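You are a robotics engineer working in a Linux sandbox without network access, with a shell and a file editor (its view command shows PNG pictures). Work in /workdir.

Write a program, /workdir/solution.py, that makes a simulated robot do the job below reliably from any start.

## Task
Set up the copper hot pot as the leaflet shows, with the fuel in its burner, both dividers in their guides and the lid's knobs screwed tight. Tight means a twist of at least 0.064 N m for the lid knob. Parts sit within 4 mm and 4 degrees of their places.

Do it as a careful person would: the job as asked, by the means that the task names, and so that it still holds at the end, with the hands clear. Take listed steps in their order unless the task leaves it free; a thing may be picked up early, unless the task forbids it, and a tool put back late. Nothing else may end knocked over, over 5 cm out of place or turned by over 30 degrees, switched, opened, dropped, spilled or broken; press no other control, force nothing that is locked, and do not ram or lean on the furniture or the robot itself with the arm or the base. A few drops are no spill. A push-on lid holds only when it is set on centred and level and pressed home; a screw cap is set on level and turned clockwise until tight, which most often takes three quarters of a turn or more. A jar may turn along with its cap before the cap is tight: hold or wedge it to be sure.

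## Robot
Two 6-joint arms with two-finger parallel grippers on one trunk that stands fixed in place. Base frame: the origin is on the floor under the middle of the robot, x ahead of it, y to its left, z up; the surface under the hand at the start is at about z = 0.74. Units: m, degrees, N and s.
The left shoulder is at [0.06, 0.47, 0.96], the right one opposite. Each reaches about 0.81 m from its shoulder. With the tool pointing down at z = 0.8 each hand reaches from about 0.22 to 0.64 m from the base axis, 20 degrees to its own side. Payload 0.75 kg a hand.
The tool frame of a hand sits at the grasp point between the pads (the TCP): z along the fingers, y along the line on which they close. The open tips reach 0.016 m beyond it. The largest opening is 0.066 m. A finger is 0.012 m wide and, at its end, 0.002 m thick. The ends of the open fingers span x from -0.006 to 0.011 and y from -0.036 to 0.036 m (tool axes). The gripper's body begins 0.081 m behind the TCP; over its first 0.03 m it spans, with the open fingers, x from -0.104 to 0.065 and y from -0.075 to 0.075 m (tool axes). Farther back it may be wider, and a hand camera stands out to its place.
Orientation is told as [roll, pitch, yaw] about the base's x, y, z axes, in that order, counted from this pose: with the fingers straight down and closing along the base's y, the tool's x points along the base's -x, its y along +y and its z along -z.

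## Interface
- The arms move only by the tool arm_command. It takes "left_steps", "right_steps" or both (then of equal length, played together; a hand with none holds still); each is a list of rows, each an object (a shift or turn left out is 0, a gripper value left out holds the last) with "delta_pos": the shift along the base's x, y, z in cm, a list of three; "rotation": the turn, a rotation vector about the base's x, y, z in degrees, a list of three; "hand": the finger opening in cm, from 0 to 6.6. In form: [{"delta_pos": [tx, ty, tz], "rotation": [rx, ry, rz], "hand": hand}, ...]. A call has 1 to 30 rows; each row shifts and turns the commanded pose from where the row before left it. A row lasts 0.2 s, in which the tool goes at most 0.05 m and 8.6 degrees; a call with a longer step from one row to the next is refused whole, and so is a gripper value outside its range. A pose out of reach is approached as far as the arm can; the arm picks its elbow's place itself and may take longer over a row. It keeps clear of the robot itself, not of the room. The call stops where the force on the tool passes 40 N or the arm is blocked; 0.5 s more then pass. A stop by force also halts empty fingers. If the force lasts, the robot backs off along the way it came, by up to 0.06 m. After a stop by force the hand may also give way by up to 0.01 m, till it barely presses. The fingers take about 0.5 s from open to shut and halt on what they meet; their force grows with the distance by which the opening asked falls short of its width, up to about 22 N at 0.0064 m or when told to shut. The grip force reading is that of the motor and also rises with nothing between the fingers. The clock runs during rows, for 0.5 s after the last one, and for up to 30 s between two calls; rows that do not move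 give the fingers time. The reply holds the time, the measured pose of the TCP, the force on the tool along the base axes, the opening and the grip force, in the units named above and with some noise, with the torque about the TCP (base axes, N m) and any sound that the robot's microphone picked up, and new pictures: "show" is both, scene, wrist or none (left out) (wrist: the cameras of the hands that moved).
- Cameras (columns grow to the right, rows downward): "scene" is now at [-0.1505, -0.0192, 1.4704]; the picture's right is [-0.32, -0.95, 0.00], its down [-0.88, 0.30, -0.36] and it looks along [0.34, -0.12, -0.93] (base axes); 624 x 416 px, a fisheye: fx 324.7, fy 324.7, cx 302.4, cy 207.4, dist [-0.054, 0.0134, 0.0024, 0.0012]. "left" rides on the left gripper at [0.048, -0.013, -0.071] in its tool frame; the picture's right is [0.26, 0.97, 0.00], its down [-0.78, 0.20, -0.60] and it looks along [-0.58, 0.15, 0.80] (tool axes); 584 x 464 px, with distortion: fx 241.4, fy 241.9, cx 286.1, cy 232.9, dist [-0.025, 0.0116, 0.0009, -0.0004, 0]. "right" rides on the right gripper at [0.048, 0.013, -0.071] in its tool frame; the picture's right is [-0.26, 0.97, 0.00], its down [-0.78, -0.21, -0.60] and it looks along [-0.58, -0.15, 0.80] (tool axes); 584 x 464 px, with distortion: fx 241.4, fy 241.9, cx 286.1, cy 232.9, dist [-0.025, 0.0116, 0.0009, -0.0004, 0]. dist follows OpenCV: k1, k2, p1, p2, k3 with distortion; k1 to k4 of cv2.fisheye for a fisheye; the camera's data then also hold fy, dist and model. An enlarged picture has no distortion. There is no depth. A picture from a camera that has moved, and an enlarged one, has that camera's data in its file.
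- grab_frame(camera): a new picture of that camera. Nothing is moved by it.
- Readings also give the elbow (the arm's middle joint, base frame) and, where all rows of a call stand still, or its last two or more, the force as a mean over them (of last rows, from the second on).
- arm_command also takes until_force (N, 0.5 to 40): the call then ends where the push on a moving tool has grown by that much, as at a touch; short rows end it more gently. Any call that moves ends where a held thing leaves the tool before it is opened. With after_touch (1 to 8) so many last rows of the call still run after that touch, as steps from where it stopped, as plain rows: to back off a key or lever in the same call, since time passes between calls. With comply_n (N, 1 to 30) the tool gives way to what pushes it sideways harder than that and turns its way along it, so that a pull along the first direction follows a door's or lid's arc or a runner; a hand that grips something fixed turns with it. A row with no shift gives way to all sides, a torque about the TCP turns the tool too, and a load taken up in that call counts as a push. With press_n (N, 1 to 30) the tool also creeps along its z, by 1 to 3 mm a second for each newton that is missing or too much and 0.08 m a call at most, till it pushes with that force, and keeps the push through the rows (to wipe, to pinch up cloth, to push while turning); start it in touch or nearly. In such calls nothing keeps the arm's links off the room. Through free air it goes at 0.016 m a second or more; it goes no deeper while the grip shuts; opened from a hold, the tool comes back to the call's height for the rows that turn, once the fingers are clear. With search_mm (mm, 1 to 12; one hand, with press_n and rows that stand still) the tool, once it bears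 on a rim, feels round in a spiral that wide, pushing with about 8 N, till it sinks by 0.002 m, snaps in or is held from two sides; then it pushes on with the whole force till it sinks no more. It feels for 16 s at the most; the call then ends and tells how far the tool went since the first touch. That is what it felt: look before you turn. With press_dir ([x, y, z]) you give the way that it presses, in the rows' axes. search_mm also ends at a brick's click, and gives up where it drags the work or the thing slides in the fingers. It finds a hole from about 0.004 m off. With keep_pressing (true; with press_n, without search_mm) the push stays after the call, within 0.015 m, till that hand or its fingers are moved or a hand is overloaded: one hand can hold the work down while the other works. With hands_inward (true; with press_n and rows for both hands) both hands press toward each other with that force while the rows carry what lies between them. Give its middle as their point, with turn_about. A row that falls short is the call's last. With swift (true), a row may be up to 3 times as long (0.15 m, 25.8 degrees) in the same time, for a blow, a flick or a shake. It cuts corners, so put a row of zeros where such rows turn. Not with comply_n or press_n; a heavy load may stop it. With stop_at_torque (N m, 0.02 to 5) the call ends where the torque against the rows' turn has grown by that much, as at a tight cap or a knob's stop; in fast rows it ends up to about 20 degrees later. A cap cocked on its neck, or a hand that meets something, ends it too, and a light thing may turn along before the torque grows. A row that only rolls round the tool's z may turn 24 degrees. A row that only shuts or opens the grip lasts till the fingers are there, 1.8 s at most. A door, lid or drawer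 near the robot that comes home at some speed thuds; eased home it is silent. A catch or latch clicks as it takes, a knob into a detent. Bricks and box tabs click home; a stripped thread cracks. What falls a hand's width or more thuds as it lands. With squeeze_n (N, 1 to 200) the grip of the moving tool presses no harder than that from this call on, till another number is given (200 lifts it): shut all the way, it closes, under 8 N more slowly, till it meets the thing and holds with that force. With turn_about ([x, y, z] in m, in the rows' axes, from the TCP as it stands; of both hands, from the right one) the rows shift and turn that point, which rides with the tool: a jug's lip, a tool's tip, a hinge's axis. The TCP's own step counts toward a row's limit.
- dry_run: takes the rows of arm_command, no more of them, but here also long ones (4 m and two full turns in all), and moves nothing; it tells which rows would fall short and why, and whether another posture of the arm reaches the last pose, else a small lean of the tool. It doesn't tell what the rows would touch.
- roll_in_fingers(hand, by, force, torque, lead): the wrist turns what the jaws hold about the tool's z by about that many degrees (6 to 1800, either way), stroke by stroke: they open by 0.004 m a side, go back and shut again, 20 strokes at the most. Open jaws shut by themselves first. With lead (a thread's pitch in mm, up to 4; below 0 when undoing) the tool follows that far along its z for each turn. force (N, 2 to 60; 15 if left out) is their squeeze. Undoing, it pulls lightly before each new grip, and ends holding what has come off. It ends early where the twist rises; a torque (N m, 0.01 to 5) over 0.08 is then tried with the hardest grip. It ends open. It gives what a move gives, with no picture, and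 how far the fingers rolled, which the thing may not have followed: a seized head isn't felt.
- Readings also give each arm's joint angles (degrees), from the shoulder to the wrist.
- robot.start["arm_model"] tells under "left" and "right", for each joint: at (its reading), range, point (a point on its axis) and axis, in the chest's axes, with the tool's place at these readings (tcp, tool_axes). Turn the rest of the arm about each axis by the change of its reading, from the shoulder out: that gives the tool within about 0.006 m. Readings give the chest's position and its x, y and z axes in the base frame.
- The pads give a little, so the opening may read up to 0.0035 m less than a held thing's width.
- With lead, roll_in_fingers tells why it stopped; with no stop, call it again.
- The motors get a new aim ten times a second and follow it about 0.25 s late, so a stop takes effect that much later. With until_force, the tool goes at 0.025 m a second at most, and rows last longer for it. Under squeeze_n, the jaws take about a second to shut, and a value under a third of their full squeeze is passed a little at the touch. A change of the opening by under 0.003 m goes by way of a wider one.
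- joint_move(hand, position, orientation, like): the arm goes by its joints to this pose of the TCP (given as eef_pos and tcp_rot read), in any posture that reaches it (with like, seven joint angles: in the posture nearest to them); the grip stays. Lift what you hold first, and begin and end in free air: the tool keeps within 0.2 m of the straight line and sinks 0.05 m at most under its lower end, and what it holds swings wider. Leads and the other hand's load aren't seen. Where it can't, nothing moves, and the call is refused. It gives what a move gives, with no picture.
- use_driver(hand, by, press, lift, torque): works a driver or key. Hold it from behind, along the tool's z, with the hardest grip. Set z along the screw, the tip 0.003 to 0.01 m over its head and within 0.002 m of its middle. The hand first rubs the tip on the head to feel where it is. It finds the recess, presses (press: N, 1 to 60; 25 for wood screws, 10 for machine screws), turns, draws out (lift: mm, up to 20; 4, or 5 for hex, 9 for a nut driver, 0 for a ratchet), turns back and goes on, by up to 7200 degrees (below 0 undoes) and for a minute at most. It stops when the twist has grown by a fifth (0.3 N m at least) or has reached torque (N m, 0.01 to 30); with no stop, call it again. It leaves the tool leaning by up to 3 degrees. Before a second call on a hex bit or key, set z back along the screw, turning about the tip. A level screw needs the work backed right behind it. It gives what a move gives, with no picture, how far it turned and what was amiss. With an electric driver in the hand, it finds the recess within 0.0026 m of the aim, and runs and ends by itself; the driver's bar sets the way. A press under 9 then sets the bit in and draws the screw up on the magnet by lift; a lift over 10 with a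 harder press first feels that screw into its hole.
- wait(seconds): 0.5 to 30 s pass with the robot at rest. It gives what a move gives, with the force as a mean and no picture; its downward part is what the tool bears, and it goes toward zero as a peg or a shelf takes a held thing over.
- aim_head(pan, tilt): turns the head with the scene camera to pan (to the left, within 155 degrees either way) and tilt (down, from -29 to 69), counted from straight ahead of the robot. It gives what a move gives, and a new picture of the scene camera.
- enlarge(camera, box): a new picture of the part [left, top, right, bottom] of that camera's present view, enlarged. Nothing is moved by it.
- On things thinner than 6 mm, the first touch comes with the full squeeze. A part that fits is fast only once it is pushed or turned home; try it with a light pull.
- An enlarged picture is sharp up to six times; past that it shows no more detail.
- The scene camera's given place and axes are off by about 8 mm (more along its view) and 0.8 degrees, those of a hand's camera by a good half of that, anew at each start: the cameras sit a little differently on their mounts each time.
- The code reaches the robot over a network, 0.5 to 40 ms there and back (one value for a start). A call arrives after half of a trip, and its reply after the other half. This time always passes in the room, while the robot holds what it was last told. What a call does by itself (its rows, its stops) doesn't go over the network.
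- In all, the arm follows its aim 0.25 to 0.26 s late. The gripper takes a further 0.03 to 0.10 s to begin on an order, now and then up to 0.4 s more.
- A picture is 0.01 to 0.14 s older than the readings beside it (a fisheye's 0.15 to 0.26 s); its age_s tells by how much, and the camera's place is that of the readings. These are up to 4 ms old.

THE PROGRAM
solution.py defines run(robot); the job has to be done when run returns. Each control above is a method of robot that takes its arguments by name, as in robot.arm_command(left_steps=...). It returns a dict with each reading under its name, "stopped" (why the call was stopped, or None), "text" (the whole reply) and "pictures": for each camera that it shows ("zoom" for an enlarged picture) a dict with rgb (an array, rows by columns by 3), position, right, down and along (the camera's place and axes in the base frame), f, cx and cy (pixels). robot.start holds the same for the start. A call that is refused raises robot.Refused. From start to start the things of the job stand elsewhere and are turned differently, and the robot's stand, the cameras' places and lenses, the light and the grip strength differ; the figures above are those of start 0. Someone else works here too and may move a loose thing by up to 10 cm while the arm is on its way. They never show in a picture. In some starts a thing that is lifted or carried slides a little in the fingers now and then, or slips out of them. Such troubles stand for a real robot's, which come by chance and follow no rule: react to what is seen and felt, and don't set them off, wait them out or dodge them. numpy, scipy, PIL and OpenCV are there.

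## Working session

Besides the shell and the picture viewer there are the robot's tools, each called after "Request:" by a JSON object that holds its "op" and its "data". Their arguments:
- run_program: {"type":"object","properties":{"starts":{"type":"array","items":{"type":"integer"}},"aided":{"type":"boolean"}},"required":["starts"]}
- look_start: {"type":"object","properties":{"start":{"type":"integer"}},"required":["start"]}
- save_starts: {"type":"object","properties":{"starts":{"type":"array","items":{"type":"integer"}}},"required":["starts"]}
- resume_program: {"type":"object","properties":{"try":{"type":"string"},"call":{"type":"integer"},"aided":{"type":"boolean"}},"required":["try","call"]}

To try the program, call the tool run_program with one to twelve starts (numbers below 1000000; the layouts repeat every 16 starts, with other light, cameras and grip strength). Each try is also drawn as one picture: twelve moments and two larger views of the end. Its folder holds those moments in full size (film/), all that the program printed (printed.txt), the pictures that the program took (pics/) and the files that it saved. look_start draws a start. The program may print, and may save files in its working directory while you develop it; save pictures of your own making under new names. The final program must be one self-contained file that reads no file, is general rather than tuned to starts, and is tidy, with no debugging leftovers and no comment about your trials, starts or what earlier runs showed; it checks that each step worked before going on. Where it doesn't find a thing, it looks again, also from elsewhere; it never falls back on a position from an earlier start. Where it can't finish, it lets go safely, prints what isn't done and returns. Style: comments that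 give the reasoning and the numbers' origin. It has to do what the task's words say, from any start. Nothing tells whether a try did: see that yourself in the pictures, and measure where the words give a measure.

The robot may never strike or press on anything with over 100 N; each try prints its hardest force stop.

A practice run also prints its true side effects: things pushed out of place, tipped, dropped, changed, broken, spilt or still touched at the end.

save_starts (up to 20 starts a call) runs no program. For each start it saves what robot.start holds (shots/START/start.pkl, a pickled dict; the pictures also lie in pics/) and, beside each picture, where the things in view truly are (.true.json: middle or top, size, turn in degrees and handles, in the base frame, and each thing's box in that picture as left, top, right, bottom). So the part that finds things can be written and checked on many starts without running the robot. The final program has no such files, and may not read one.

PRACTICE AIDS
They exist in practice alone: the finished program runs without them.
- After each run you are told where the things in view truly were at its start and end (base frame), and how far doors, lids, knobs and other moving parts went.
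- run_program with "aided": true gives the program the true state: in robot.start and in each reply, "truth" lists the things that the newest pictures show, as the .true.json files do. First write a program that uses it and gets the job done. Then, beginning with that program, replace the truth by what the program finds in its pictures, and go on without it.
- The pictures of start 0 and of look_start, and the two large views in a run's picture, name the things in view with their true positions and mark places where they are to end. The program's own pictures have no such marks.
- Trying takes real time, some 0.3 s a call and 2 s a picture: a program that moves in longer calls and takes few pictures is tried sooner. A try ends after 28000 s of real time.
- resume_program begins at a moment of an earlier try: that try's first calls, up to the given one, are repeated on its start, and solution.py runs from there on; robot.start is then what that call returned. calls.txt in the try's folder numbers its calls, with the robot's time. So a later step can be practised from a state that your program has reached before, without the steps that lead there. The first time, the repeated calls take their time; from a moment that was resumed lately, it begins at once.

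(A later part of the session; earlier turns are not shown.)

Request:
{"op": "run_program", "data": {"starts": [33,34,35,36,37,38,39,40,41,42,43,44], "aided": true}}

```text
start 33: the program ran to its end; ended at 298 s after 222 calls; force stops 0; side effects: none; picture: runs/024_start33/film.png
truly, at the start (base frame, m): hot pot base middle [0.484, 0.093, 0.747], turned 174.0 degrees; burner cup middle [0.301, 0.078, 0.754], turned 52.0 degrees; fuel tablet middle [0.375, -0.152, 0.755], turned -88.0 degrees; flame ring middle [0.417, -0.064, 0.756], turned 4.0 degrees; pot stand middle [0.367, 0.452, 0.778], turned -90.0 degrees; copper pot middle [0.534, 0.388, 0.804], turned -90.0 degrees; broth divider middle [0.335, 0.307, 0.765], turned -90.0 degrees; broth divider middle [0.391, 0.308, 0.765], turned -90.0 degrees; copper lid middle [0.537, -0.231, 0.76], turned -88.0 degrees; chimney pipe middle [0.359, -0.423, 0.765], turned 52.0 degrees; chimney cap middle [0.378, -0.225, 0.759], turned 180.0 degrees; lid knob middle [0.426, -0.145, 0.758], turned -171.0 degrees; lid knob middle [0.314, -0.148, 0.758], turned 33.0 degrees; burner tray middle [0.467, -0.178, 0.746], turned -88.0 degrees; pot tray middle [0.462, 0.388, 0.748], turned -90.0 degrees
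truly, at the end (base frame, m): hot pot base middle [0.338, 0.073, 0.747], turned 177.0 degrees; burner cup middle [0.483, 0.284, 0.759], turned 180.0 degrees; fuel tablet middle [0.375, -0.152, 0.755], turned -88.0 degrees; flame ring middle [0.417, -0.064, 0.756], turned 4.0 degrees; pot stand middle [0.367, 0.452, 0.778], turned -90.0 degrees; copper pot middle [0.534, 0.388, 0.804], turned -90.0 degrees; broth divider middle [0.335, 0.307, 0.765], turned -90.0 degrees; broth divider middle [0.391, 0.308, 0.765], turned -90.0 degrees; copper lid middle [0.537, -0.231, 0.76], turned -88.0 degrees; chimney pipe middle [0.359, -0.423, 0.765], turned 52.0 degrees; chimney cap middle [0.378, -0.225, 0.759], turned 180.0 degrees; lid knob middle [0.426, -0.145, 0.758], turned -171.0 degrees; lid knob middle [0.314, -0.148, 0.758], turned 33.0 degrees; pot tray middle [0.462, 0.388, 0.748], turned -90.0 degrees
Trouble: the burner cup is not where it was.
Trouble: no hand can get the burner cup to its place.
Trouble: no hand can get the burner cup to its place.
Trouble: no hand can get the burner cup to its place.
Trouble: no hand can get the burner cup to its place.
Trouble: no hand can get the burner cup to its place.
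Trouble: no hand can get the burner cup to its place.
Trouble: no hand can get the burner cup to its place.
Trouble: no hand can get the burner cup to its place.
Not done: burner cup, fuel tablet, flame ring, pot stand, pot, divider, divider, lid, lid knob, lid knob, chimney pipe, chimney cap
VERDICT ['burner cup 256.0mm tilt0 yaw0', 'fuel tablet 449.2mm tilt0 yaw0', 'flame ring 354.8mm tilt0 yaw0', 'pot stand 380.1mm tilt0 yaw0', 'pot 188.3mm tilt0 yaw0', 'divider 201.5mm tilt0 yaw0', 'divider 146.2mm tilt0 yaw0', 'lid 621.2mm tilt0 yaw2', 'lid knob 104.6mm tilt0 yaw0', 'lid knob 187.5mm tilt0 yaw0', 'chimney pipe 835.9mm tilt0 yaw0', 'chimney cap 202.5mm tilt0 yaw0'] calls 221 real 738 cpu 104 mem 311

start 34: the program ran to its end; ended at 2217 s after 1381 calls; force stops 0; side effects: none; picture: runs/024_start34/film.png
truly, at the start (base frame, m): hot pot base middle [0.426, 0.068, 0.747], turned -89.0 degrees; burner cup middle [0.556, 0.057, 0.754], turned -108.0 degrees; fuel tablet middle [0.372, -0.162, 0.755], turned 127.0 degrees; flame ring middle [0.438, -0.08, 0.756], turned -176.0 degrees; pot stand middle [0.313, 0.413, 0.778], turned -94.0 degrees; copper pot middle [0.478, 0.419, 0.804], turned -91.0 degrees; broth divider middle [0.27, 0.268, 0.765], turned -90.0 degrees; broth divider middle [0.326, 0.268, 0.765], turned -90.0 degrees; copper lid middle [0.494, -0.245, 0.76], turned -90.0 degrees; chimney pipe middle [0.471, -0.431, 0.765], turned -15.0 degrees; chimney cap middle [0.338, -0.249, 0.759], turned 47.0 degrees; lid knob middle [0.28, 0.151, 0.753], turned -33.0 degrees; lid knob middle [0.472, -0.359, 0.753], turned -52.0 degrees; burner tray middle [0.426, -0.19, 0.746], turned -90.0 degrees; pot tray middle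 [0.398, 0.348, 0.748], turned -90.0 degrees; hot pot leaflet middle [0.721, 0.139, 0.873], turned -88.0 degrees
truly, at the end (base frame, m): hot pot base middle [0.342, 0.057, 0.747], turned -89.0 degrees; pot stand middle [0.342, 0.055, 0.779], turned 124.0 degrees; copper pot middle [0.342, 0.056, 0.864], turned -90.0 degrees; copper lid middle [0.343, 0.056, 0.873], turned 111.0 degrees; chimney pipe middle [0.471, -0.431, 0.765], turned -15.0 degrees; chimney cap middle [0.354, -0.182, 0.759], turned 45.0 degrees; lid knob middle [0.289, 0.036, 0.888], turned 54.0 degrees; lid knob middle [0.396, 0.077, 0.888], turned 28.0 degrees; pot tray middle [0.398, 0.348, 0.748], turned -90.0 degrees
Trouble: the fingers came off the lid knob.
Trouble: the lid knob is not where it was.
Trouble: the fingers came off the lid knob.
Trouble: the fingers came off the lid knob.
Trouble: the lid knob is not where it was.
Trouble: the fingers came off the lid knob.
Trouble: the lid knob is not where it was.
Trouble: the fingers came off the lid knob.
Trouble: the lid knob is not where it was.
Not done: lid knob, chimney pipe, chimney cap
VERDICT ['fuel tablet unseen', 'divider unseen', 'lid 1.4mm tilt0 yaw21', 'chimney pipe 505.5mm tilt0 yaw0', 'chimney cap 277.7mm tilt0 yaw0'] calls 1380 real 3436 cpu 236 mem 318

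start 35: the program ran to its end; ended at 310 s after 238 calls; force stops 0; side effects: none; picture: runs/024_start35/film.png
truly, at the start (base frame, m): hot pot base middle [0.344, 0.02, 0.747], turned 7.0 degrees; burner cup middle [0.292, -0.128, 0.759], turned 18.0 degrees; fuel tablet middle [0.303, -0.363, 0.755], turned -177.0 degrees; flame ring middle [0.544, -0.14, 0.756], turned -36.0 degrees; pot stand middle [0.311, 0.377, 0.778], turned 157.0 degrees; copper pot middle [0.479, 0.333, 0.804], turned -94.0 degrees; broth divider middle [0.274, 0.268, 0.765], turned -94.0 degrees; broth divider middle [0.33, 0.264, 0.765], turned -94.0 degrees; copper lid middle [0.494, -0.295, 0.76], turned -90.0 degrees; chimney pipe middle [0.488, 0.004, 0.765], turned -51.0 degrees; chimney cap middle [0.308, -0.455, 0.754], turned -63.0 degrees; lid knob middle [0.283, -0.199, 0.758], turned 73.0 degrees; lid knob middle [0.715, -0.229, 0.753], turned -36.0 degrees; burner tray middle [0.426, -0.24, 0.746], turned -90.0 degrees; pot tray middle [0.407, 0.338, 0.748], turned -94.0 degrees; hot pot leaflet middle [0.729, 0.074, 0.873], turned -85.0 degrees
truly, at the end (base frame, m): hot pot base middle [0.318, 0.058, 0.747], turned 7.0 degrees; burner cup middle [0.318, 0.059, 0.76], turned 68.0 degrees; fuel tablet middle [0.317, 0.058, 0.76], turned 65.0 degrees; flame ring middle [0.544, -0.14, 0.756], turned -36.0 degrees; pot stand middle [0.311, 0.377, 0.778], turned 157.0 degrees; copper pot middle [0.479, 0.333, 0.804], turned -94.0 degrees; broth divider middle [0.274, 0.268, 0.765], turned -94.0 degrees; broth divider middle [0.33, 0.264, 0.765], turned -94.0 degrees; copper lid middle [0.494, -0.295, 0.76], turned -90.0 degrees; chimney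 pipe middle [0.488, 0.004, 0.765], turned -51.0 degrees; chimney cap middle [0.367, -0.461, 0.754], turned -62.0 degrees; lid knob middle [0.283, -0.199, 0.758], turned 73.0 degrees; lid knob middle [0.715, -0.229, 0.753], turned -36.0 degrees; pot tray middle [0.407, 0.338, 0.748], turned -94.0 degrees
Trouble: no hand can get the fuel tablet to its place.
Trouble: no hand can get the fuel tablet to its place.
Trouble: no hand can get the fuel tablet to its place.
Trouble: no hand can get the fuel tablet to its place.
Trouble: no hand can get the fuel tablet to its place.
Trouble: no hand can get the fuel tablet to its place.
Trouble: no hand can get the fuel tablet to its place.
Trouble: no hand can get the fuel tablet to its place.
Trouble: no hand can get the fuel tablet to its place.
Not done: fuel tablet, flame ring, pot stand, pot, divider, divider, lid, lid knob, lid knob, chimney pipe, chimney cap
VERDICT ['flame ring 301.8mm tilt0 yaw0', 'pot stand 319.1mm tilt0 yaw0', 'pot 183.4mm tilt0 yaw0', 'divider 202.2mm tilt0 yaw0', 'divider 146.9mm tilt0 yaw0', 'lid 630.3mm tilt0 yaw4', 'lid knob 182.4mm tilt0 yaw0', 'lid knob 177.4mm tilt0 yaw0', 'chimney pipe 344.4mm tilt0 yaw0', 'chimney cap 482.4mm tilt0 yaw0'] calls 237 real 725 cpu 96 mem 317

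start 36: the program ran to its end; ended at 2247 s after 1463 calls; force stops 0; side effects: hp lid on the floor; hp knob1 on the floor; hp knob2 on the floor; picture: runs/024_start36/film.png
truly, at the start (base frame, m): hot pot base middle [0.461, 0.069, 0.747], turned -89.0 degrees; burner cup middle [0.312, 0.013, 0.754], turned 21.0 degrees; fuel tablet middle [0.344, 0.122, 0.75], turned -180.0 degrees; flame ring middle [0.444, -0.085, 0.756], turned -90.0 degrees; pot stand middle [0.381, 0.425, 0.778], turned -90.0 degrees; copper pot middle [0.548, 0.36, 0.804], turned -90.0 degrees; broth divider middle [0.348, 0.28, 0.765], turned -90.0 degrees; broth divider middle [0.404, 0.28, 0.765], turned -90.0 degrees; copper lid middle [0.544, -0.245, 0.76], turned -90.0 degrees; chimney pipe middle [0.366, -0.232, 0.77], turned -90.0 degrees; chimney cap middle [0.562, -0.4, 0.754], turned 63.0 degrees; lid knob middle [0.481, -0.427, 0.753], turned 55.0 degrees; lid knob middle [0.582, 0.04, 0.753], turned -49.0 degrees; burner tray middle [0.476, -0.19, 0.746], turned -90.0 degrees; pot tray middle [0.476, 0.36, 0.748], turned -90.0 degrees
truly, at the end (base frame, m): hot pot base middle [0.342, 0.072, 0.747], turned -88.0 degrees; burner cup middle [0.342, 0.073, 0.76], turned 77.0 degrees; flame ring middle [0.342, 0.072, 0.778], turned -29.0 degrees; pot stand middle [0.343, 0.072, 0.779], turned -124.0 degrees; copper pot middle [0.344, 0.072, 0.864], turned -87.0 degrees; broth divider middle [0.342, 0.123, 0.837], turned -87.0 degrees; broth divider middle [0.346, 0.021, 0.837], turned 93.0 degrees; chimney pipe middle [0.366, -0.232, 0.77], turned -90.0 degrees; chimney cap middle [0.562, -0.4, 0.754], turned 63.0 degrees; pot tray middle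 [0.476, 0.36, 0.748], turned -90.0 degrees
Trouble: the divider is not where it was.
Trouble: the divider is not where it was.
Trouble: the divider is not where it was.
Trouble: the right arm was stopped in row 13 (right hand): the held thing left the tool; the commanded pose is now the measured one.
Trouble: the fingers came off the lid knob.
Trouble: the lid knob is not where it was.
Trouble: the fingers came off the lid knob.
Trouble: the lid knob is not where it was.
Trouble: no hand can get the lid knob to its place.
Trouble: no hand can get the lid knob to its place.
Trouble: no hand can get the lid knob to its place.
Trouble: no hand can get the lid knob to its place.
Trouble: no hand can get the lid knob to its place.
Not done: lid knob, chimney pipe, chimney cap
VERDICT ['fuel tablet unseen', 'lid 764.5mm tilt0 yaw46', 'lid knob unseen', 'chimney pipe 308.3mm tilt0 yaw0', 'chimney cap 260.9mm tilt0 yaw0'] calls 1462 real 3337 cpu 345 mem 318

start 37: the program ran to its end; ended at 2456 s after 1569 calls; force stops 0; side effects: none; picture: runs/024_start37/film.png
truly, at the start (base frame, m): hot pot base middle [0.48, 0.106, 0.747], turned -77.0 degrees; burner cup middle [0.318, 0.044, 0.754], turned -22.0 degrees; fuel tablet middle [0.526, -0.1, 0.755], turned 140.0 degrees; flame ring middle [0.386, -0.089, 0.756], turned 88.0 degrees; pot stand middle [0.353, 0.487, 0.778], turned 136.0 degrees; copper pot middle [0.527, 0.391, 0.804], turned -94.0 degrees; broth divider middle [0.321, 0.326, 0.765], turned -94.0 degrees; broth divider middle [0.377, 0.322, 0.765], turned -94.0 degrees; copper lid middle [0.544, -0.245, 0.76], turned -90.0 degrees; chimney pipe middle [0.366, -0.232, 0.77], turned -90.0 degrees; chimney cap middle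 [0.425, -0.426, 0.754], turned -57.0 degrees; lid knob middle [0.588, -0.133, 0.758], turned -163.0 degrees; lid knob middle [0.431, -0.201, 0.758], turned -63.0 degrees; burner tray middle [0.476, -0.19, 0.746], turned -90.0 degrees; pot tray middle [0.455, 0.397, 0.748], turned -94.0 degrees
truly, at the end (base frame, m): hot pot base middle [0.345, 0.051, 0.747], turned -75.0 degrees; pot stand middle [0.345, 0.05, 0.779], turned 82.0 degrees; copper pot middle [0.344, 0.049, 0.864], turned -98.0 degrees; copper lid middle [0.343, 0.05, 0.873], turned -114.0 degrees; chimney pipe middle [0.366, -0.232, 0.77], turned -90.0 degrees; chimney cap middle [0.425, -0.426, 0.754], turned -57.0 degrees; lid knob middle [0.292, 0.073, 0.888], turned -36.0 degrees; lid knob middle [0.395, 0.026, 0.888], turned 77.0 degrees; pot tray middle [0.455, 0.397, 0.748], turned -94.0 degrees
Trouble: the fingers came off the lid knob.
Trouble: the lid knob is not where it was.
Trouble: the fingers came off the lid knob.
Trouble: the lid knob is not where it was.
Trouble: the fingers came off the lid knob.
Trouble: the fingers came off the lid knob.
Trouble: the lid knob is not where it was.
Trouble: the fingers came off the lid knob.
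Trouble: the lid knob is not where it was.
Not done: lid knob, chimney pipe, chimney cap
VERDICT ['burner cup unseen', 'fuel tablet unseen', 'flame ring unseen', 'divider unseen', 'lid 1.7mm tilt0 yaw16', 'chimney pipe 285.7mm tilt0 yaw0', 'chimney cap 206.3mm tilt0 yaw0'] calls 1568 real 3700 cpu 276 mem 305

start 38: the program ran to its end; ended at 268 s after 119 calls; force stops 10, the hardest at 50 N; side effects: none; picture: runs/024_start38/film.png
truly, at the start (base frame, m): hot pot base middle [0.574, 0.01, 0.747], turned 179.0 degrees; burner cup middle [0.657, -0.145, 0.759], turned -94.0 degrees; fuel tablet middle [0.41, -0.497, 0.75], turned -27.0 degrees; flame ring middle [0.518, -0.163, 0.756], turned -10.0 degrees; pot stand middle [0.394, 0.351, 0.778], turned -81.0 degrees; copper pot middle [0.584, 0.388, 0.805], turned -67.0 degrees; broth divider middle [0.384, 0.203, 0.765], turned -81.0 degrees; broth divider middle [0.44, 0.211, 0.765], turned -81.0 degrees; copper lid middle [0.594, -0.295, 0.76], turned -90.0 degrees; chimney pipe middle [0.43, 0.037, 0.765], turned -38.0 degrees; chimney cap middle [0.395, -0.157, 0.759], turned -163.0 degrees; lid knob middle [0.581, -0.135, 0.758], turned -90.0 degrees; lid knob middle [0.395, -0.335, 0.758], turned 82.0 degrees; burner tray middle [0.526, -0.24, 0.746], turned -90.0 degrees; pot tray middle [0.498, 0.302, 0.748], turned -81.0 degrees
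truly, at the end (base frame, m): hot pot base middle [0.574, 0.01, 0.747], turned 179.0 degrees; burner cup middle [0.657, -0.145, 0.759], turned -94.0 degrees; fuel tablet middle [0.41, -0.497, 0.75], turned -27.0 degrees; flame ring middle [0.518, -0.163, 0.756], turned -10.0 degrees; pot stand middle [0.394, 0.351, 0.778], turned -81.0 degrees; copper pot middle [0.584, 0.388, 0.805], turned -67.0 degrees; broth divider middle [0.384, 0.203, 0.765], turned -81.0 degrees; broth divider middle [0.44, 0.211, 0.765], turned -81.0 degrees; copper lid middle [0.594, -0.295, 0.76], turned -90.0 degrees; chimney pipe middle [0.43, 0.037, 0.765], turned -38.0 degrees; chimney cap middle [0.395, -0.157, 0.759], turned -163.0 degrees; lid knob middle [0.581, -0.135, 0.758], turned -90.0 degrees; lid knob middle [0.395, -0.335, 0.758], turned 82.0 degrees; pot tray middle [0.498, 0.302, 0.748], turned -81.0 degrees
Trouble: the left arm was stopped in row 7 (left hand): the force on the tool passed its limit at 45 N (the readings are from after the stop); the commanded pose is now the measured one.
Trouble: the left arm was stopped in row 15 (left hand): the force on the tool passed its limit at 40 N (the readings are from after the stop); the commanded pose is now the measured one.
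Trouble: the left arm was stopped in row 4 (left hand): the force on the tool passed its limit at 48 N (the readings are from after the stop); the commanded pose is now the measured one.
Trouble: the left arm was stopped in row 4 (left hand): the force on the tool passed its limit at 48 N (the readings are from after the stop); the commanded pose is now the measured one.
Trouble: the left arm was stopped in row 4 (left hand): the force on the tool passed its limit at 45 N (the readings are from after the stop); the commanded pose is now the measured one.
Trouble: the left arm was stopped in row 4 (left hand): the force on the tool passed its limit at 47 N (the readings are from after the stop); the commanded pose is now the measured one.
Trouble: the left arm was stopped in row 4 (left hand): the force on the tool passed its limit at 45 N (the readings are from after the stop); the commanded pose is now the measured one.
Trouble: the left arm was stopped in row 5 (left hand): the force on the tool passed its limit at 42 N (the readings are from after the stop); the commanded pose is now the measured one.
Trouble: the left arm was stopped in row 5 (left hand): the arm was blocked; the commanded pose is now the measured one.
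^^
  File "/workdir/src/40_arm.py", line 259, in play
    raise Trouble(f"the {self.side} arm was {stopped}")
lib.Trouble: the left arm was stopped in row 4 (left hand): the force on the tool passed its limit at 50 N (the readings are from after the stop); the commanded pose is now the measured one

VERDICT ['burner cup 175.8mm tilt0 yaw0', 'fuel tablet 430.0mm tilt0 yaw0', 'flame ring 141.7mm tilt0 yaw0', 'pot stand 385.6mm tilt0 yaw0', 'pot 202.4mm tilt1 yaw0', 'divider 259.8mm tilt0 yaw14', 'divider 209.4mm tilt0 yaw14', 'lid 685.0mm tilt0 yaw23', 'lid knob 166.6mm tilt0 yaw0', 'lid knob 148.7mm tilt0 yaw0', 'chimney pipe 396.5mm tilt0 yaw0', 'chimney cap 200.8mm tilt0 yaw0'] calls 118 real 622 cpu 87 mem 299

start 39: the program ran to its end; ended at 682 s after 475 calls; force stops 0; side effects: none; picture: runs/024_start39/film.png
truly, at the start (base frame, m): hot pot base middle [0.52, 0.091, 0.747], turned -73.0 degrees; burner cup middle [0.342, -0.063, 0.759], turned -27.0 degrees; fuel tablet middle [0.329, -0.187, 0.755], turned 27.0 degrees; flame ring middle [0.431, -0.083, 0.756], turned -90.0 degrees; pot stand middle [0.373, 0.431, 0.778], turned -90.0 degrees; copper pot middle [0.54, 0.368, 0.804], turned -90.0 degrees; broth divider middle [0.341, 0.286, 0.765], turned -90.0 degrees; broth divider middle [0.397, 0.286, 0.765], turned -90.0 degrees; copper lid middle [0.532, -0.242, 0.76], turned -90.0 degrees; chimney pipe middle [0.316, 0.036, 0.765], turned -113.0 degrees; chimney cap middle [0.405, -0.242, 0.759], turned 74.0 degrees; lid knob middle [0.526, -0.115, 0.758], turned 11.0 degrees; lid knob middle [0.613, -0.112, 0.758], turned -176.0 degrees; burner tray middle [0.464, -0.187, 0.746], turned -90.0 degrees; pot tray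 middle [0.468, 0.367, 0.748], turned -90.0 degrees; hot pot leaflet middle [0.773, 0.139, 0.873], turned -92.0 degrees
truly, at the end (base frame, m): hot pot base middle [0.326, 0.069, 0.747], turned -71.0 degrees; pot stand middle [0.327, 0.069, 0.779], turned -32.0 degrees; copper pot middle [0.328, 0.068, 0.864], turned -99.0 degrees; broth divider middle [0.341, 0.286, 0.765], turned -90.0 degrees; broth divider middle [0.337, 0.118, 0.837], turned -99.0 degrees; copper lid middle [0.532, -0.242, 0.76], turned -90.0 degrees; chimney pipe middle [0.469, 0.273, 0.77], turned -72.0 degrees; chimney cap middle [0.405, -0.242, 0.759], turned 74.0 degrees; lid knob middle [0.526, -0.115, 0.758], turned 11.0 degrees; lid knob middle [0.613, -0.112, 0.758], turned -176.0 degrees; pot tray middle [0.468, 0.367, 0.748], turned -90.0 degrees
Trouble: no hand can get the divider to its place.
Trouble: no hand can get the divider to its place.
Trouble: no hand can get the divider to its place.
Trouble: no hand can get the divider to its place.
Trouble: no hand can get the divider to its place.
Trouble: no hand can get the divider to its place.
Trouble: no hand can get the divider to its place.
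Trouble: no hand can get the divider to its place.
Trouble: no hand can get the divider to its place.
Not done: divider, divider, lid, lid knob, lid knob, chimney pipe, chimney cap
VERDICT ['divider 174.2mm tilt0 yaw9', 'lid 371.2mm tilt0 yaw9', 'lid knob 137.7mm tilt0 yaw0', 'lid knob 133.2mm tilt0 yaw0', 'chimney pipe 253.1mm tilt0 yaw0', 'chimney cap 520.7mm tilt0 yaw0'] calls 474 real 1207 cpu 173 mem 309

start 40: the program ran to its end; ended at 2260 s after 1452 calls; force stops 0; side effects: none; picture: runs/024_start40/film.png
truly, at the start (base frame, m): hot pot base middle [0.524, 0.089, 0.747], turned -93.0 degrees; burner cup middle [0.292, 0.085, 0.754], turned 86.0 degrees; fuel tablet middle [0.373, 0.132, 0.75], turned -51.0 degrees; flame ring middle [0.343, -0.13, 0.756], turned 47.0 degrees; pot stand middle [0.348, 0.467, 0.778], turned 67.0 degrees; copper pot middle [0.528, 0.378, 0.804], turned -88.0 degrees; broth divider middle [0.331, 0.291, 0.765], turned -88.0 degrees; broth divider middle [0.387, 0.293, 0.765], turned -88.0 degrees; copper lid middle [0.544, -0.245, 0.76], turned -90.0 degrees; chimney pipe middle [0.412, -0.239, 0.77], turned -26.0 degrees; chimney cap middle [0.331, -0.371, 0.754], turned 9.0 degrees; lid knob middle [0.527, -0.025, 0.754], turned -111.0 degrees; lid knob middle [0.578, -0.114, 0.758], turned -163.0 degrees; burner tray middle [0.476, -0.19, 0.746], turned -90.0 degrees; pot tray middle [0.456, 0.375, 0.748], turned -88.0 degrees
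truly, at the end (base frame, m): hot pot base middle [0.337, 0.068, 0.747], turned -94.0 degrees; pot stand middle [0.337, 0.068, 0.779], turned 128.0 degrees; copper pot middle [0.338, 0.067, 0.864], turned -89.0 degrees; copper lid middle [0.338, 0.067, 0.873], turned 68.0 degrees; chimney pipe middle [0.412, -0.239, 0.77], turned -26.0 degrees; chimney cap middle [0.331, -0.371, 0.754], turned 9.0 degrees; lid knob middle [0.285, 0.088, 0.888], turned -27.0 degrees; lid knob middle [0.39, 0.045, 0.888], turned -65.0 degrees; pot tray middle [0.456, 0.375, 0.748], turned -88.0 degrees
Trouble: the base is not where it was.
Trouble: the fingers came off the lid knob.
Trouble: the lid knob is not where it was.
Trouble: the fingers came off the lid knob.
Trouble: the fingers came off the lid knob.
Trouble: the lid knob is not where it was.
Trouble: the fingers came off the lid knob.
Trouble: the lid knob is not where it was.
Trouble: the lid knob is not where it was.
Trouble: the fingers came off the lid knob.
Not done: lid knob, chimney pipe, chimney cap
VERDICT ['burner cup unseen', 'fuel tablet unseen', 'flame ring unseen', 'divider unseen', 'lid 1.0mm tilt0 yaw23', 'chimney pipe 318.2mm tilt0 yaw0', 'chimney cap 159.5mm tilt0 yaw0'] calls 1451 real 3453 cpu 251 mem 318

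start 41: the program ran to its end; ended at 2087 s after 1283 calls; force stops 0; side effects: none; picture: runs/024_start41/film.png
truly, at the start (base frame, m): hot pot base middle [0.494, 0.073, 0.747], turned -86.0 degrees; burner cup middle [0.319, -0.008, 0.754], turned -126.0 degrees; fuel tablet middle [0.356, -0.156, 0.755], turned -90.0 degrees; flame ring middle [0.47, -0.107, 0.756], turned 2.0 degrees; pot stand middle [0.356, 0.441, 0.778], turned -141.0 degrees; copper pot middle [0.536, 0.397, 0.804], turned -92.0 degrees; broth divider middle [0.333, 0.324, 0.765], turned -92.0 degrees; broth divider middle [0.389, 0.322, 0.765], turned -92.0 degrees; copper lid middle [0.544, -0.245, 0.76], turned -90.0 degrees; chimney pipe middle [0.342, -0.243, 0.77], turned -91.0 degrees; chimney cap middle [0.478, -0.457, 0.754], turned 115.0 degrees; lid knob middle [0.431, -0.294, 0.758], turned -124.0 degrees; lid knob middle [0.412, -0.062, 0.758], turned 175.0 degrees; burner tray middle [0.476, -0.19, 0.746], turned -90.0 degrees; pot tray middle [0.464, 0.4, 0.748], turned -92.0 degrees
truly, at the end (base frame, m): hot pot base middle [0.342, 0.06, 0.747], turned -86.0 degrees; pot stand middle [0.343, 0.059, 0.779], turned -85.0 degrees; copper pot middle [0.342, 0.058, 0.864], turned -96.0 degrees; copper lid middle [0.342, 0.057, 0.873], turned -96.0 degrees; chimney pipe middle [0.342, 0.058, 0.937], turned -1.0 degrees; chimney cap middle [0.342, 0.058, 0.969], turned -110.0 degrees; lid knob middle [0.285, 0.063, 0.888], turned -160.0 degrees; lid knob middle [0.399, 0.05, 0.888], turned -118.0 degrees; pot tray middle [0.464, 0.4, 0.748], turned -92.0 degrees
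Trouble: the fingers came off the lid knob.
Trouble: the lid knob is not where it was.
Trouble: the fingers came off the lid knob.
Trouble: the lid knob is not where it was.
The hot pot is set up.
VERDICT ['burner cup unseen', 'fuel tablet unseen', 'flame ring unseen', 'divider unseen'] calls 1282 real 3013 cpu 245 mem 325

start 42: the program ran to its end; ended at 339 s after 251 calls; force stops 0; side effects: none; picture: runs/024_start42/film.png
truly, at the start (base frame, m): hot pot base middle [0.425, 0.048, 0.747], turned 94.0 degrees; burner cup middle [0.339, -0.352, 0.759], turned 174.0 degrees; fuel tablet middle [0.295, -0.174, 0.755], turned 12.0 degrees; flame ring middle [0.534, -0.153, 0.756], turned -5.0 degrees; pot stand middle [0.318, 0.41, 0.778], turned 174.0 degrees; copper pot middle [0.482, 0.317, 0.804], turned -92.0 degrees; broth divider middle [0.279, 0.244, 0.765], turned -92.0 degrees; broth divider middle [0.335, 0.242, 0.765], turned -92.0 degrees; copper lid middle [0.494, -0.295, 0.76], turned -90.0 degrees; chimney pipe middle [0.643, -0.276, 0.765], turned -123.0 degrees; chimney cap middle [0.409, -0.514, 0.754], turned -103.0 degrees; lid knob middle [0.291, 0.066, 0.753], turned 121.0 degrees; lid knob middle [0.553, 0.035, 0.753], turned 82.0 degrees; pot tray middle [0.41, 0.32, 0.748], turned -92.0 degrees; burner tray middle [0.426, -0.24, 0.746], turned -90.0 degrees; hot pot leaflet middle [0.731, 0.064, 0.873], turned -89.0 degrees
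truly, at the end (base frame, m): hot pot base middle [0.334, 0.058, 0.747], turned 94.0 degrees; burner cup middle [0.334, 0.059, 0.76], turned 79.0 degrees; fuel tablet middle [0.333, 0.059, 0.76], turned -41.0 degrees; flame ring middle [0.534, -0.153, 0.756], turned -5.0 degrees; pot stand middle [0.318, 0.41, 0.778], turned 174.0 degrees; copper pot middle [0.482, 0.317, 0.804], turned -92.0 degrees; broth divider middle [0.279, 0.244, 0.765], turned -92.0 degrees; broth divider middle [0.335, 0.242, 0.765], turned -92.0 degrees; copper lid middle [0.494, -0.295, 0.76], turned -90.0 degrees; chimney pipe middle [0.643, -0.276, 0.765], turned -123.0 degrees; chimney cap middle [0.409, -0.514, 0.754], turned -103.0 degrees; lid knob middle [0.388, 0.227, 0.758], turned -134.0 degrees; lid knob middle [0.553, 0.035, 0.753], turned 82.0 degrees; pot tray middle [0.41, 0.32, 0.748], turned -92.0 degrees; burner tray middle [0.426, -0.24, 0.746], turned -90.0 degrees
Trouble: no hand can get the fuel tablet to its place.
Trouble: no hand can get the fuel tablet to its place.
Trouble: no hand can get the fuel tablet to its place.
Trouble: no hand can get the fuel tablet to its place.
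Trouble: no hand can get the fuel tablet to its place.
Trouble: no hand can get the fuel tablet to its place.
Trouble: no hand can get the fuel tablet to its place.
Trouble: no hand can get the fuel tablet to its place.
Trouble: no hand can get the fuel tablet to its place.
Not done: fuel tablet, flame ring, pot stand, pot, divider, divider, lid, lid knob, lid knob, chimney pipe, chimney cap
VERDICT ['flame ring 292.1mm tilt0 yaw0', 'pot stand 352.4mm tilt0 yaw0', 'pot 197.5mm tilt0 yaw0', 'divider 202.7mm tilt0 yaw0', 'divider 147.5mm tilt0 yaw0', 'lid 614.3mm tilt0 yaw2', 'lid knob 524.6mm tilt0 yaw0', 'lid knob 330.2mm tilt0 yaw0', 'chimney pipe 622.8mm tilt0 yaw0', 'chimney cap 336.5mm tilt0 yaw0'] calls 250 real 769 cpu 102 mem 325

start 43: the program ran to its end; ended at 493 s after 297 calls; force stops 0; side effects: none; picture: runs/024_start43/film.png
truly, at the start (base frame, m): hot pot base middle [0.537, 0.146, 0.747], turned 88.0 degrees; burner cup middle [0.4, 0.198, 0.754], turned -147.0 degrees; fuel tablet middle [0.335, 0.105, 0.75], turned 77.0 degrees; flame ring middle [0.498, -0.048, 0.756], turned 103.0 degrees; pot stand middle [0.421, 0.492, 0.778], turned -92.0 degrees; copper pot middle [0.586, 0.521, 0.805], turned 84.0 degrees; broth divider middle [0.383, 0.349, 0.765], turned -92.0 degrees; broth divider middle [0.439, 0.347, 0.765], turned -92.0 degrees; copper lid middle [0.577, -0.192, 0.76], turned -90.0 degrees; chimney pipe middle [0.401, -0.358, 0.765], turned -171.0 degrees; chimney cap middle [0.624, -0.029, 0.759], turned -39.0 degrees; lid knob middle [0.393, -0.077, 0.758], turned 152.0 degrees; lid knob middle [0.373, -0.017, 0.758], turned -34.0 degrees; burner tray middle [0.509, -0.137, 0.746], turned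 -90.0 degrees; pot tray middle [0.514, 0.424, 0.748], turned -92.0 degrees
truly, at the end (base frame, m): hot pot base middle [0.537, 0.146, 0.747], turned 88.0 degrees; burner cup middle [0.393, 0.248, 0.754], turned -148.0 degrees; fuel tablet middle [0.335, 0.105, 0.75], turned 77.0 degrees; flame ring middle [0.498, -0.048, 0.756], turned 103.0 degrees; pot stand middle [0.421, 0.493, 0.778], turned -92.0 degrees; copper pot middle [0.586, 0.521, 0.805], turned 84.0 degrees; broth divider middle [0.383, 0.349, 0.765], turned -92.0 degrees; broth divider middle [0.439, 0.347, 0.765], turned -92.0 degrees; copper lid middle [0.577, -0.192, 0.76], turned -90.0 degrees; chimney pipe middle [0.401, -0.358, 0.765], turned -171.0 degrees; chimney cap middle [0.624, -0.029, 0.759], turned -39.0 degrees; lid knob middle [0.393, -0.077, 0.758], turned 152.0 degrees; lid knob middle [0.373, -0.017, 0.758], turned -34.0 degrees; pot tray middle [0.514, 0.425, 0.748], turned -92.0 degrees
Trouble: the fingers missed the burner cup.
Trouble: the fingers missed the burner cup.
Trouble: the fingers missed the fuel tablet.
Trouble: the fingers missed the fuel tablet.
Trouble: the fingers missed the fuel tablet.
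Trouble: the fingers missed the fuel tablet.
Trouble: the fingers missed the fuel tablet.
Trouble: the fingers missed the fuel tablet.
Trouble: the fingers missed the fuel tablet.
Not done: base, burner cup, fuel tablet, flame ring, pot stand, pot, divider, divider, lid, lid knob, lid knob, chimney pipe, chimney cap
VERDICT ['burner cup 176.6mm tilt0 yaw0', 'fuel tablet 154.4mm tilt0 yaw0', 'flame ring 314.5mm tilt0 yaw0', 'pot stand 365.9mm tilt0 yaw0', 'pot 177.1mm tilt1 yaw0', 'divider 231.8mm tilt0 yaw4', 'divider 187.7mm tilt0 yaw4', 'lid 714.9mm tilt0 yaw6', 'lid knob 172.3mm tilt0 yaw0', 'lid knob 229.3mm tilt0 yaw0', 'chimney pipe 904.1mm tilt0 yaw0', 'chimney cap 399.3mm tilt0 yaw0'] calls 296 real 957 cpu 151 mem 325

start 44: the program ran to its end; ended at 2301 s after 1453 calls; force stops 0; side effects: none; picture: runs/024_start44/film.png
truly, at the start (base frame, m): hot pot base middle [0.456, 0.137, 0.747], turned -93.0 degrees; burner cup middle [0.306, -0.028, 0.759], turned -90.0 degrees; fuel tablet middle [0.309, -0.352, 0.75], turned 55.0 degrees; flame ring middle [0.273, 0.139, 0.751], turned -116.0 degrees; pot stand middle [0.315, 0.456, 0.778], turned 25.0 degrees; copper pot middle [0.483, 0.435, 0.804], turned -87.0 degrees; broth divider middle [0.288, 0.344, 0.765], turned -87.0 degrees; broth divider middle [0.344, 0.347, 0.765], turned -87.0 degrees; copper lid middle [0.494, -0.195, 0.76], turned -90.0 degrees; chimney pipe middle [0.399, -0.386, 0.765], turned 130.0 degrees; chimney cap middle [0.354, -0.179, 0.759], turned -76.0 degrees; lid knob middle [0.506, -0.069, 0.758], turned 175.0 degrees; burner tray middle [0.426, -0.14, 0.746], turned -90.0 degrees; pot tray middle [0.411, 0.431, 0.748], turned -87.0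 degrees; hot pot leaflet middle [0.711, 0.13, 0.873], turned -89.0 degrees
truly, at the end (base frame, m): hot pot base middle [0.302, 0.1, 0.747], turned -92.0 degrees; pot stand middle [0.303, 0.1, 0.779], turned -68.0 degrees; copper pot middle [0.302, 0.1, 0.864], turned -94.0 degrees; copper lid middle [0.301, 0.101, 0.873], turned 66.0 degrees; chimney pipe middle [0.399, -0.386, 0.765], turned 130.0 degrees; chimney cap middle [0.354, -0.179, 0.759], turned -76.0 degrees; lid knob middle [0.25, 0.124, 0.888], turned -57.0 degrees; lid knob middle [0.353, 0.077, 0.888], turned -77.0 degrees; pot tray middle [0.411, 0.431, 0.748], turned -87.0 degrees
Trouble: the fingers came off the lid knob.
Trouble: the fingers came off the lid knob.
Trouble: the fingers came off the lid knob.
Trouble: the lid knob is not where it was.
Trouble: the fingers came off the lid knob.
Trouble: the lid knob is not where it was.
Trouble: the fingers came off the lid knob.
Trouble: the lid knob is not where it was.
Trouble: the fingers came off the lid knob.
Not done: lid knob, chimney pipe, chimney cap
VERDICT ['burner cup unseen', 'fuel tablet unseen', 'flame ring unseen', 'divider unseen', 'lid 1.7mm tilt0 yaw20', 'chimney pipe 497.3mm tilt0 yaw0', 'chimney cap 215.2mm tilt0 yaw0'] calls 1452 real 3403 cpu 229 mem 325
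```

```bash
cd /workdir; sort -k2 -n /tmp/mem.log | tail -1
cd runs; grep -n -E 'STEP|TROUBLE|check|take|lower|SEARCH|where' 024_start33/log.txt | head -30 | cut -c1-170; grep -E 'check tablet' 024_start*/log.txt | cut -c1-170; grep -v settle 024_start38/log.txt | head -32 | cut -c1-150; grep -v settle 024_start43/log.txt | head -32 | cut -c1-150
```

```text
06:02:38 3156
11:36 STEP base t=91 real=339 cpu=48
12:36   take left cup [300.1 65.9 740.1] -113/0
20:49   lower cup on - 0 [450.0 270.0 745.0]
26:62   check cup at[452.6 269.1 745.0] tilt0.0 lost=0 seated=0 rel[-30.5 188.7 -1.0] ([0.453, 0.281, 0.759], 0)
27:63 STEP base t=147 real=415 cpu=59
28:63   take left base [482.9 80.4 739.7] -82/0
37:82   check base at[409.7 74.1 740.0] tilt0.0 lost=0 seated=0 ([0.411, 0.087, 0.747], 0)
38:83 STEP base t=182 real=454 cpu=64
39:83   take left base [409.7 74.1 740.0] -79/0
47:100   check base at[336.6 60.2 740.0] tilt0.0 lost=0 seated=0 ([0.338, 0.073, 0.747], 0)
48:101 STEP base t=213 real=491 cpu=68
49:102 STEP cup t=214 real=493 cpu=68
50:102   take left cup [452.6 269.1 745.0] -82/-10
52:105 TROUBLE the burner cup is not where it was
56:120   check cup at[459.1 263.6 743.5] tilt2.3 lost=1 seated=0 rel[193.5 -137.9 -3.4] ([0.483, 0.284, 0.759], 0)
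57:121 SEARCH cup [459.1 263.6 743.5]
58:132   whereabouts 14 [('[484.7 273.1 771.6]', 179), ('[472.0 267.4 786.4]', 179)] 10s
60:135   check cup at[482.2 271.9 774.4] tilt179.4 lost=0 seated=0 rel[200.2 -161.5 27.7] ([0.483, 0.284, 0.759], 0)
61:136 STEP cup t=259 real=597 cpu=86
62:136 TROUBLE no hand can get the burner cup to its place
65:149 STEP cup t=268 real=621 cpu=88
66:149 TROUBLE no hand can get the burner cup to its place
69:161 STEP cup t=273 real=641 cpu=91
70:161 TROUBLE no hand can get the burner cup to its place
73:173 STEP cup t=279 real=664 cpu=94
74:173 TROUBLE no hand can get the burner cup to its place
77:185 STEP cup t=284 real=687 cpu=97
78:185 TROUBLE no hand can get the burner cup to its place
81:197 STEP cup t=288 real=703 cpu=99
82:197 TROUBLE no hand can get the burner cup to its place
024_start34/log.txt:122   check tablet at[344.1 60.6 749.8] tilt0.0 lost=0 seated=1 rel[0.3 1.1 0.0] ([0.343, 0.057, 0.76], 0)
024_start35/log.txt:119   check tablet at[317.5 50.2 754.2] tilt7.0 lost=0 seated=0 rel[-2.8 3.6 4.5] ([0.317, 0.058, 0.76], 0)
024_start36/log.txt:96   check tablet at[472.2 228.2 745.0] tilt0.0 lost=0 seated=0 rel[124.8 314.3 -4.0] ([0.47, 0.241, 0.755], 0)
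024_start36/log.txt:207   check tablet at[339.6 62.2 749.9] tilt0.0 lost=0 seated=1 rel[-0.4 1.0 0.0] ([0.34, 0.074, 0.76], 0)
024_start37/log.txt:169   check tablet at[337.6 60.6 749.9] tilt0.0 lost=0 seated=1 rel[0.4 -0.4 0.0] ([0.344, 0.053, 0.76], 0)
024_start38/log.txt:50   check tablet at[369.5 -480.7 797.1] tilt135.7 lost=1 seated=0 rel[-293.3 -310.1 41.9] ([0.41, -0.497, 0.75], 0)
024_start38/log.txt:53   check tablet at[387.0 -497.3 783.6] tilt176.1 lost=1 seated=0 rel[-276.0 -327.3 28.9] ([0.41, -0.497, 0.75], 0)
024_start38/log.txt:58   check tablet at[386.9 -528.1 782.6] tilt133.4 lost=1 seated=0 rel[-277.0 -358.1 28.0] ([0.41, -0.497, 0.75], 0)
024_start39/log.txt:175   check tablet at[347.4 68.8 749.7] tilt0.0 lost=0 seated=1 rel[-1.1 0.5 -0.0] ([0.326, 0.07, 0.76], 0)
024_start40/log.txt:95   check tablet at[451.1 249.4 745.0] tilt0.0 lost=0 seated=0 rel[-69.4 -115.2 -3.9] ([0.446, 0.257, 0.755], 0)
024_start40/log.txt:220   check tablet at[342.0 62.8 749.8] tilt0.0 lost=0 seated=1 rel[0.6 -0.3 0.0] ([0.337, 0.071, 0.76], 0)
024_start41/log.txt:173   check tablet at[337.2 61.5 750.0] tilt0.0 lost=0 seated=1 rel[0.1 0.6 -0.0] ([0.341, 0.062, 0.76], 0)
024_start42/log.txt:151   check tablet at[333.0 58.7 754.8] tilt5.9 lost=0 seated=0 rel[2.1 -4.6 5.0] ([0.333, 0.059, 0.76], 0)
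024_start43/log.txt:133   check tablet at[331.1 91.3 740.0] tilt0.0 lost=0 seated=0 rel[-58.7 -142.2 -4.7] ([0.335, 0.105, 0.75], 0)
024_start43/log.txt:164   check tablet at[331.1 91.3 740.0] tilt0.0 lost=0 seated=0 rel[-58.8 -142.2 -4.7] ([0.335, 0.105, 0.75], 0)
024_start43/log.txt:191   check tablet at[331.1 91.3 740.0] tilt0.0 lost=0 seated=0 rel[-58.7 -142.1 -4.9] ([0.335, 0.105, 0.75], 0)
024_start43/log.txt:218   check tablet at[331.2 91.4 740.0] tilt0.0 lost=0 seated=0 rel[-58.6 -142.0 -5.0] ([0.335, 0.105, 0.75], 0)
024_start43/log.txt:249   check tablet at[331.0 91.3 740.0] tilt0.0 lost=0 seated=0 rel[-58.7 -142.2 -4.8] ([0.335, 0.105, 0.75], 0)
024_start43/log.txt:279   check tablet at[331.1 91.3 740.0] tilt0.0 lost=0 seated=0 rel[-58.7 -142.1 -4.9] ([0.335, 0.105, 0.75], 0)
024_start44/log.txt:219   check tablet at[304.3 106.1 749.9] tilt0.0 lost=0 seated=1 rel[-0.6 -0.2 -0.0] ([0.302, 0.101, 0.76], 0)
1    !! [] stopped (left hand): the force on the tool passed its limit at 40 N (the readings are from after the stop); the commanded pose is now the m
16    look hand[-3.8 -17.3 0.2] 1.4d
18    look hand[-2.1 0.1 -1.6] 0.4d
20    look hand[-3.2 2.0 1.1] 0.8d
22    look hand[0.4 -0.1 0.6] 0.2d
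24    look hand[0.2 -0.2 -0.6] 0.0d
27    look hand[0.4 -13.5 0.5] 1.6d
29    look hand[1.3 0.4 0.6] 0.3d
31    look hand[1.2 -1.7 0.8] 0.3d
33    look hand[-0.8 -0.1 0.2] 0.4d
35    look hand[0.4 -0.5 0.3] 0.2d
36 SEARCH tablet [404.1 -514.1 740.1]
47   whereabouts 14 [('[370.7 -482.2 795.7]', 134), ('[384.8 -496.0 786.7]', 179)] 2s
50    look hand[-1.4 -0.7 0.7] 0.3d | tablet m0.10/0.53 d[-1.1 1.4 1.3] | tablet m0.10/0.53 tilt135.7
50   check tablet at[369.5 -480.7 797.1] tilt135.7 lost=1 seated=0 rel[-293.3 -310.1 41.9] ([0.41, -0.497, 0.75], 0)
53    look hand[1.1 -0.5 0.8] 0.3d | tablet m0.06/0.63 d[2.2 -1.3 -3.2] | tablet m0.06/0.63 tilt176.1
53   check tablet at[387.0 -497.3 783.6] tilt176.1 lost=1 seated=0 rel[-276.0 -327.3 28.9] ([0.41, -0.497, 0.75], 0)
53   whereabouts 36 [] 0s
53   whereabouts 70 [] 0s
53   whereabouts 143 [] 0s
55    look hand[-0.3 -0.5 0.3] 0.1d
55   whereabouts 21 [('[382.9 -527.5 783.7]', 130)] 3s
58    look hand[1.2 0.4 -0.0] 0.2d | tablet m0.72/0.13 d[4.1 -0.6 -1.1] | tablet m0.72/0.13 tilt133.4
58   check tablet at[386.9 -528.1 782.6] tilt133.4 lost=1 seated=0 rel[-277.0 -358.1 28.0] ([0.41, -0.497, 0.75], 0)
60    look hand[-0.1 0.1 -0.0] 0.0d
60   whereabouts 4 [] 0s
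62    look hand[0.1 -0.1 0.1] 0.0d
62   whereabouts 6 [] 0s
64    look hand[-0.3 -0.3 0.6] 0.1d
64   whereabouts 10 [] 1s
66    look hand[0.1 -0.4 0.2] 0.2d
66   whereabouts 12 [] 0s
16    look hand[0.1 0.0 0.1] 0.0d
18    look hand[-4.1 -13.0 0.3] 2.8d
20    look hand[-4.8 0.6 0.4] 0.9d
22    look hand[-0.1 -1.0 -0.1] 0.5d
24    look hand[0.9 0.8 1.2] 0.5d
27    look hand[-0.5 -11.5 -10.1] 5.7d
29    look hand[-2.5 -2.0 0.2] 0.6d
31    look hand[7.7 -0.9 4.2] 1.3d
33    look hand[-0.1 -4.8 0.9] 0.5d
35    look hand[0.9 1.1 0.3] 0.6d
36 STEP base t=90 real=364 cpu=50
36   take left cup [396.1 184.0 740.0] 5/0
38    look hand[0.5 -0.6 -0.2] 0.3d | cup m0.75 d[0.1 0.6 -0.1]
40    look hand[0.7 -0.6 -0.0] 0.1d | cup m0.76 d[0.2 0.2 0.0]
43    look hand[-0.0 0.1 0.0] 0.1d | cup m0.68 d[0.1 -0.1 -0.0]
47    grip 0.0 -> 0.0
48    grip 64.0 -> 64.0
48 TROUBLE the fingers missed the burner cup
49 RECOVER
60   update doubtful: ['cup']
63    look hand[-2.2 -2.7 0.1] 0.2d | cup m0.13/0.05 d[-1.6 0.3 2.0] | cup m0.13/0.05 tilt2.4
63   check cup at[394.8 184.9 741.9] tilt2.4 lost=1 seated=0 rel[-141.4 44.5 -4.1] ([0.401, 0.226, 0.754], 0)
64 SEARCH cup [394.8 184.9 741.9]
75   whereabouts 14 [('[396.9 212.0 739.4]', 0), ('[377.3 203.9 780.2]', 140)] 10s
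78    look hand[0.9 0.1 0.7] 0.1d | cup m0.60/0.69 d[-0.2 0.0 0.7] | cup m0.60/0.69 tilt0.2
78   check cup at[396.7 212.0 740.0] tilt0.0 lost=0 seated=0 rel[-142.6 67.7 -6.1] ([0.401, 0.226, 0.754], 0)
79 STEP base t=157 real=514 cpu=74
79   take left cup [396.7 212.0 740.0] 11/0
81    look hand[0.8 0.4 -0.2] 0.1d | cup m0.74 d[-0.1 -0.3 -0.1]
83    look hand[0.4 0.2 -0.1] 0.1d | cup m0.71 d[0.1 0.1 -0.1]
86    look hand[0.1 0.3 0.4] 0.1d | cup m0.68 d[0.1 0.1 0.1]
90    grip 0.0 -> 3.0
```

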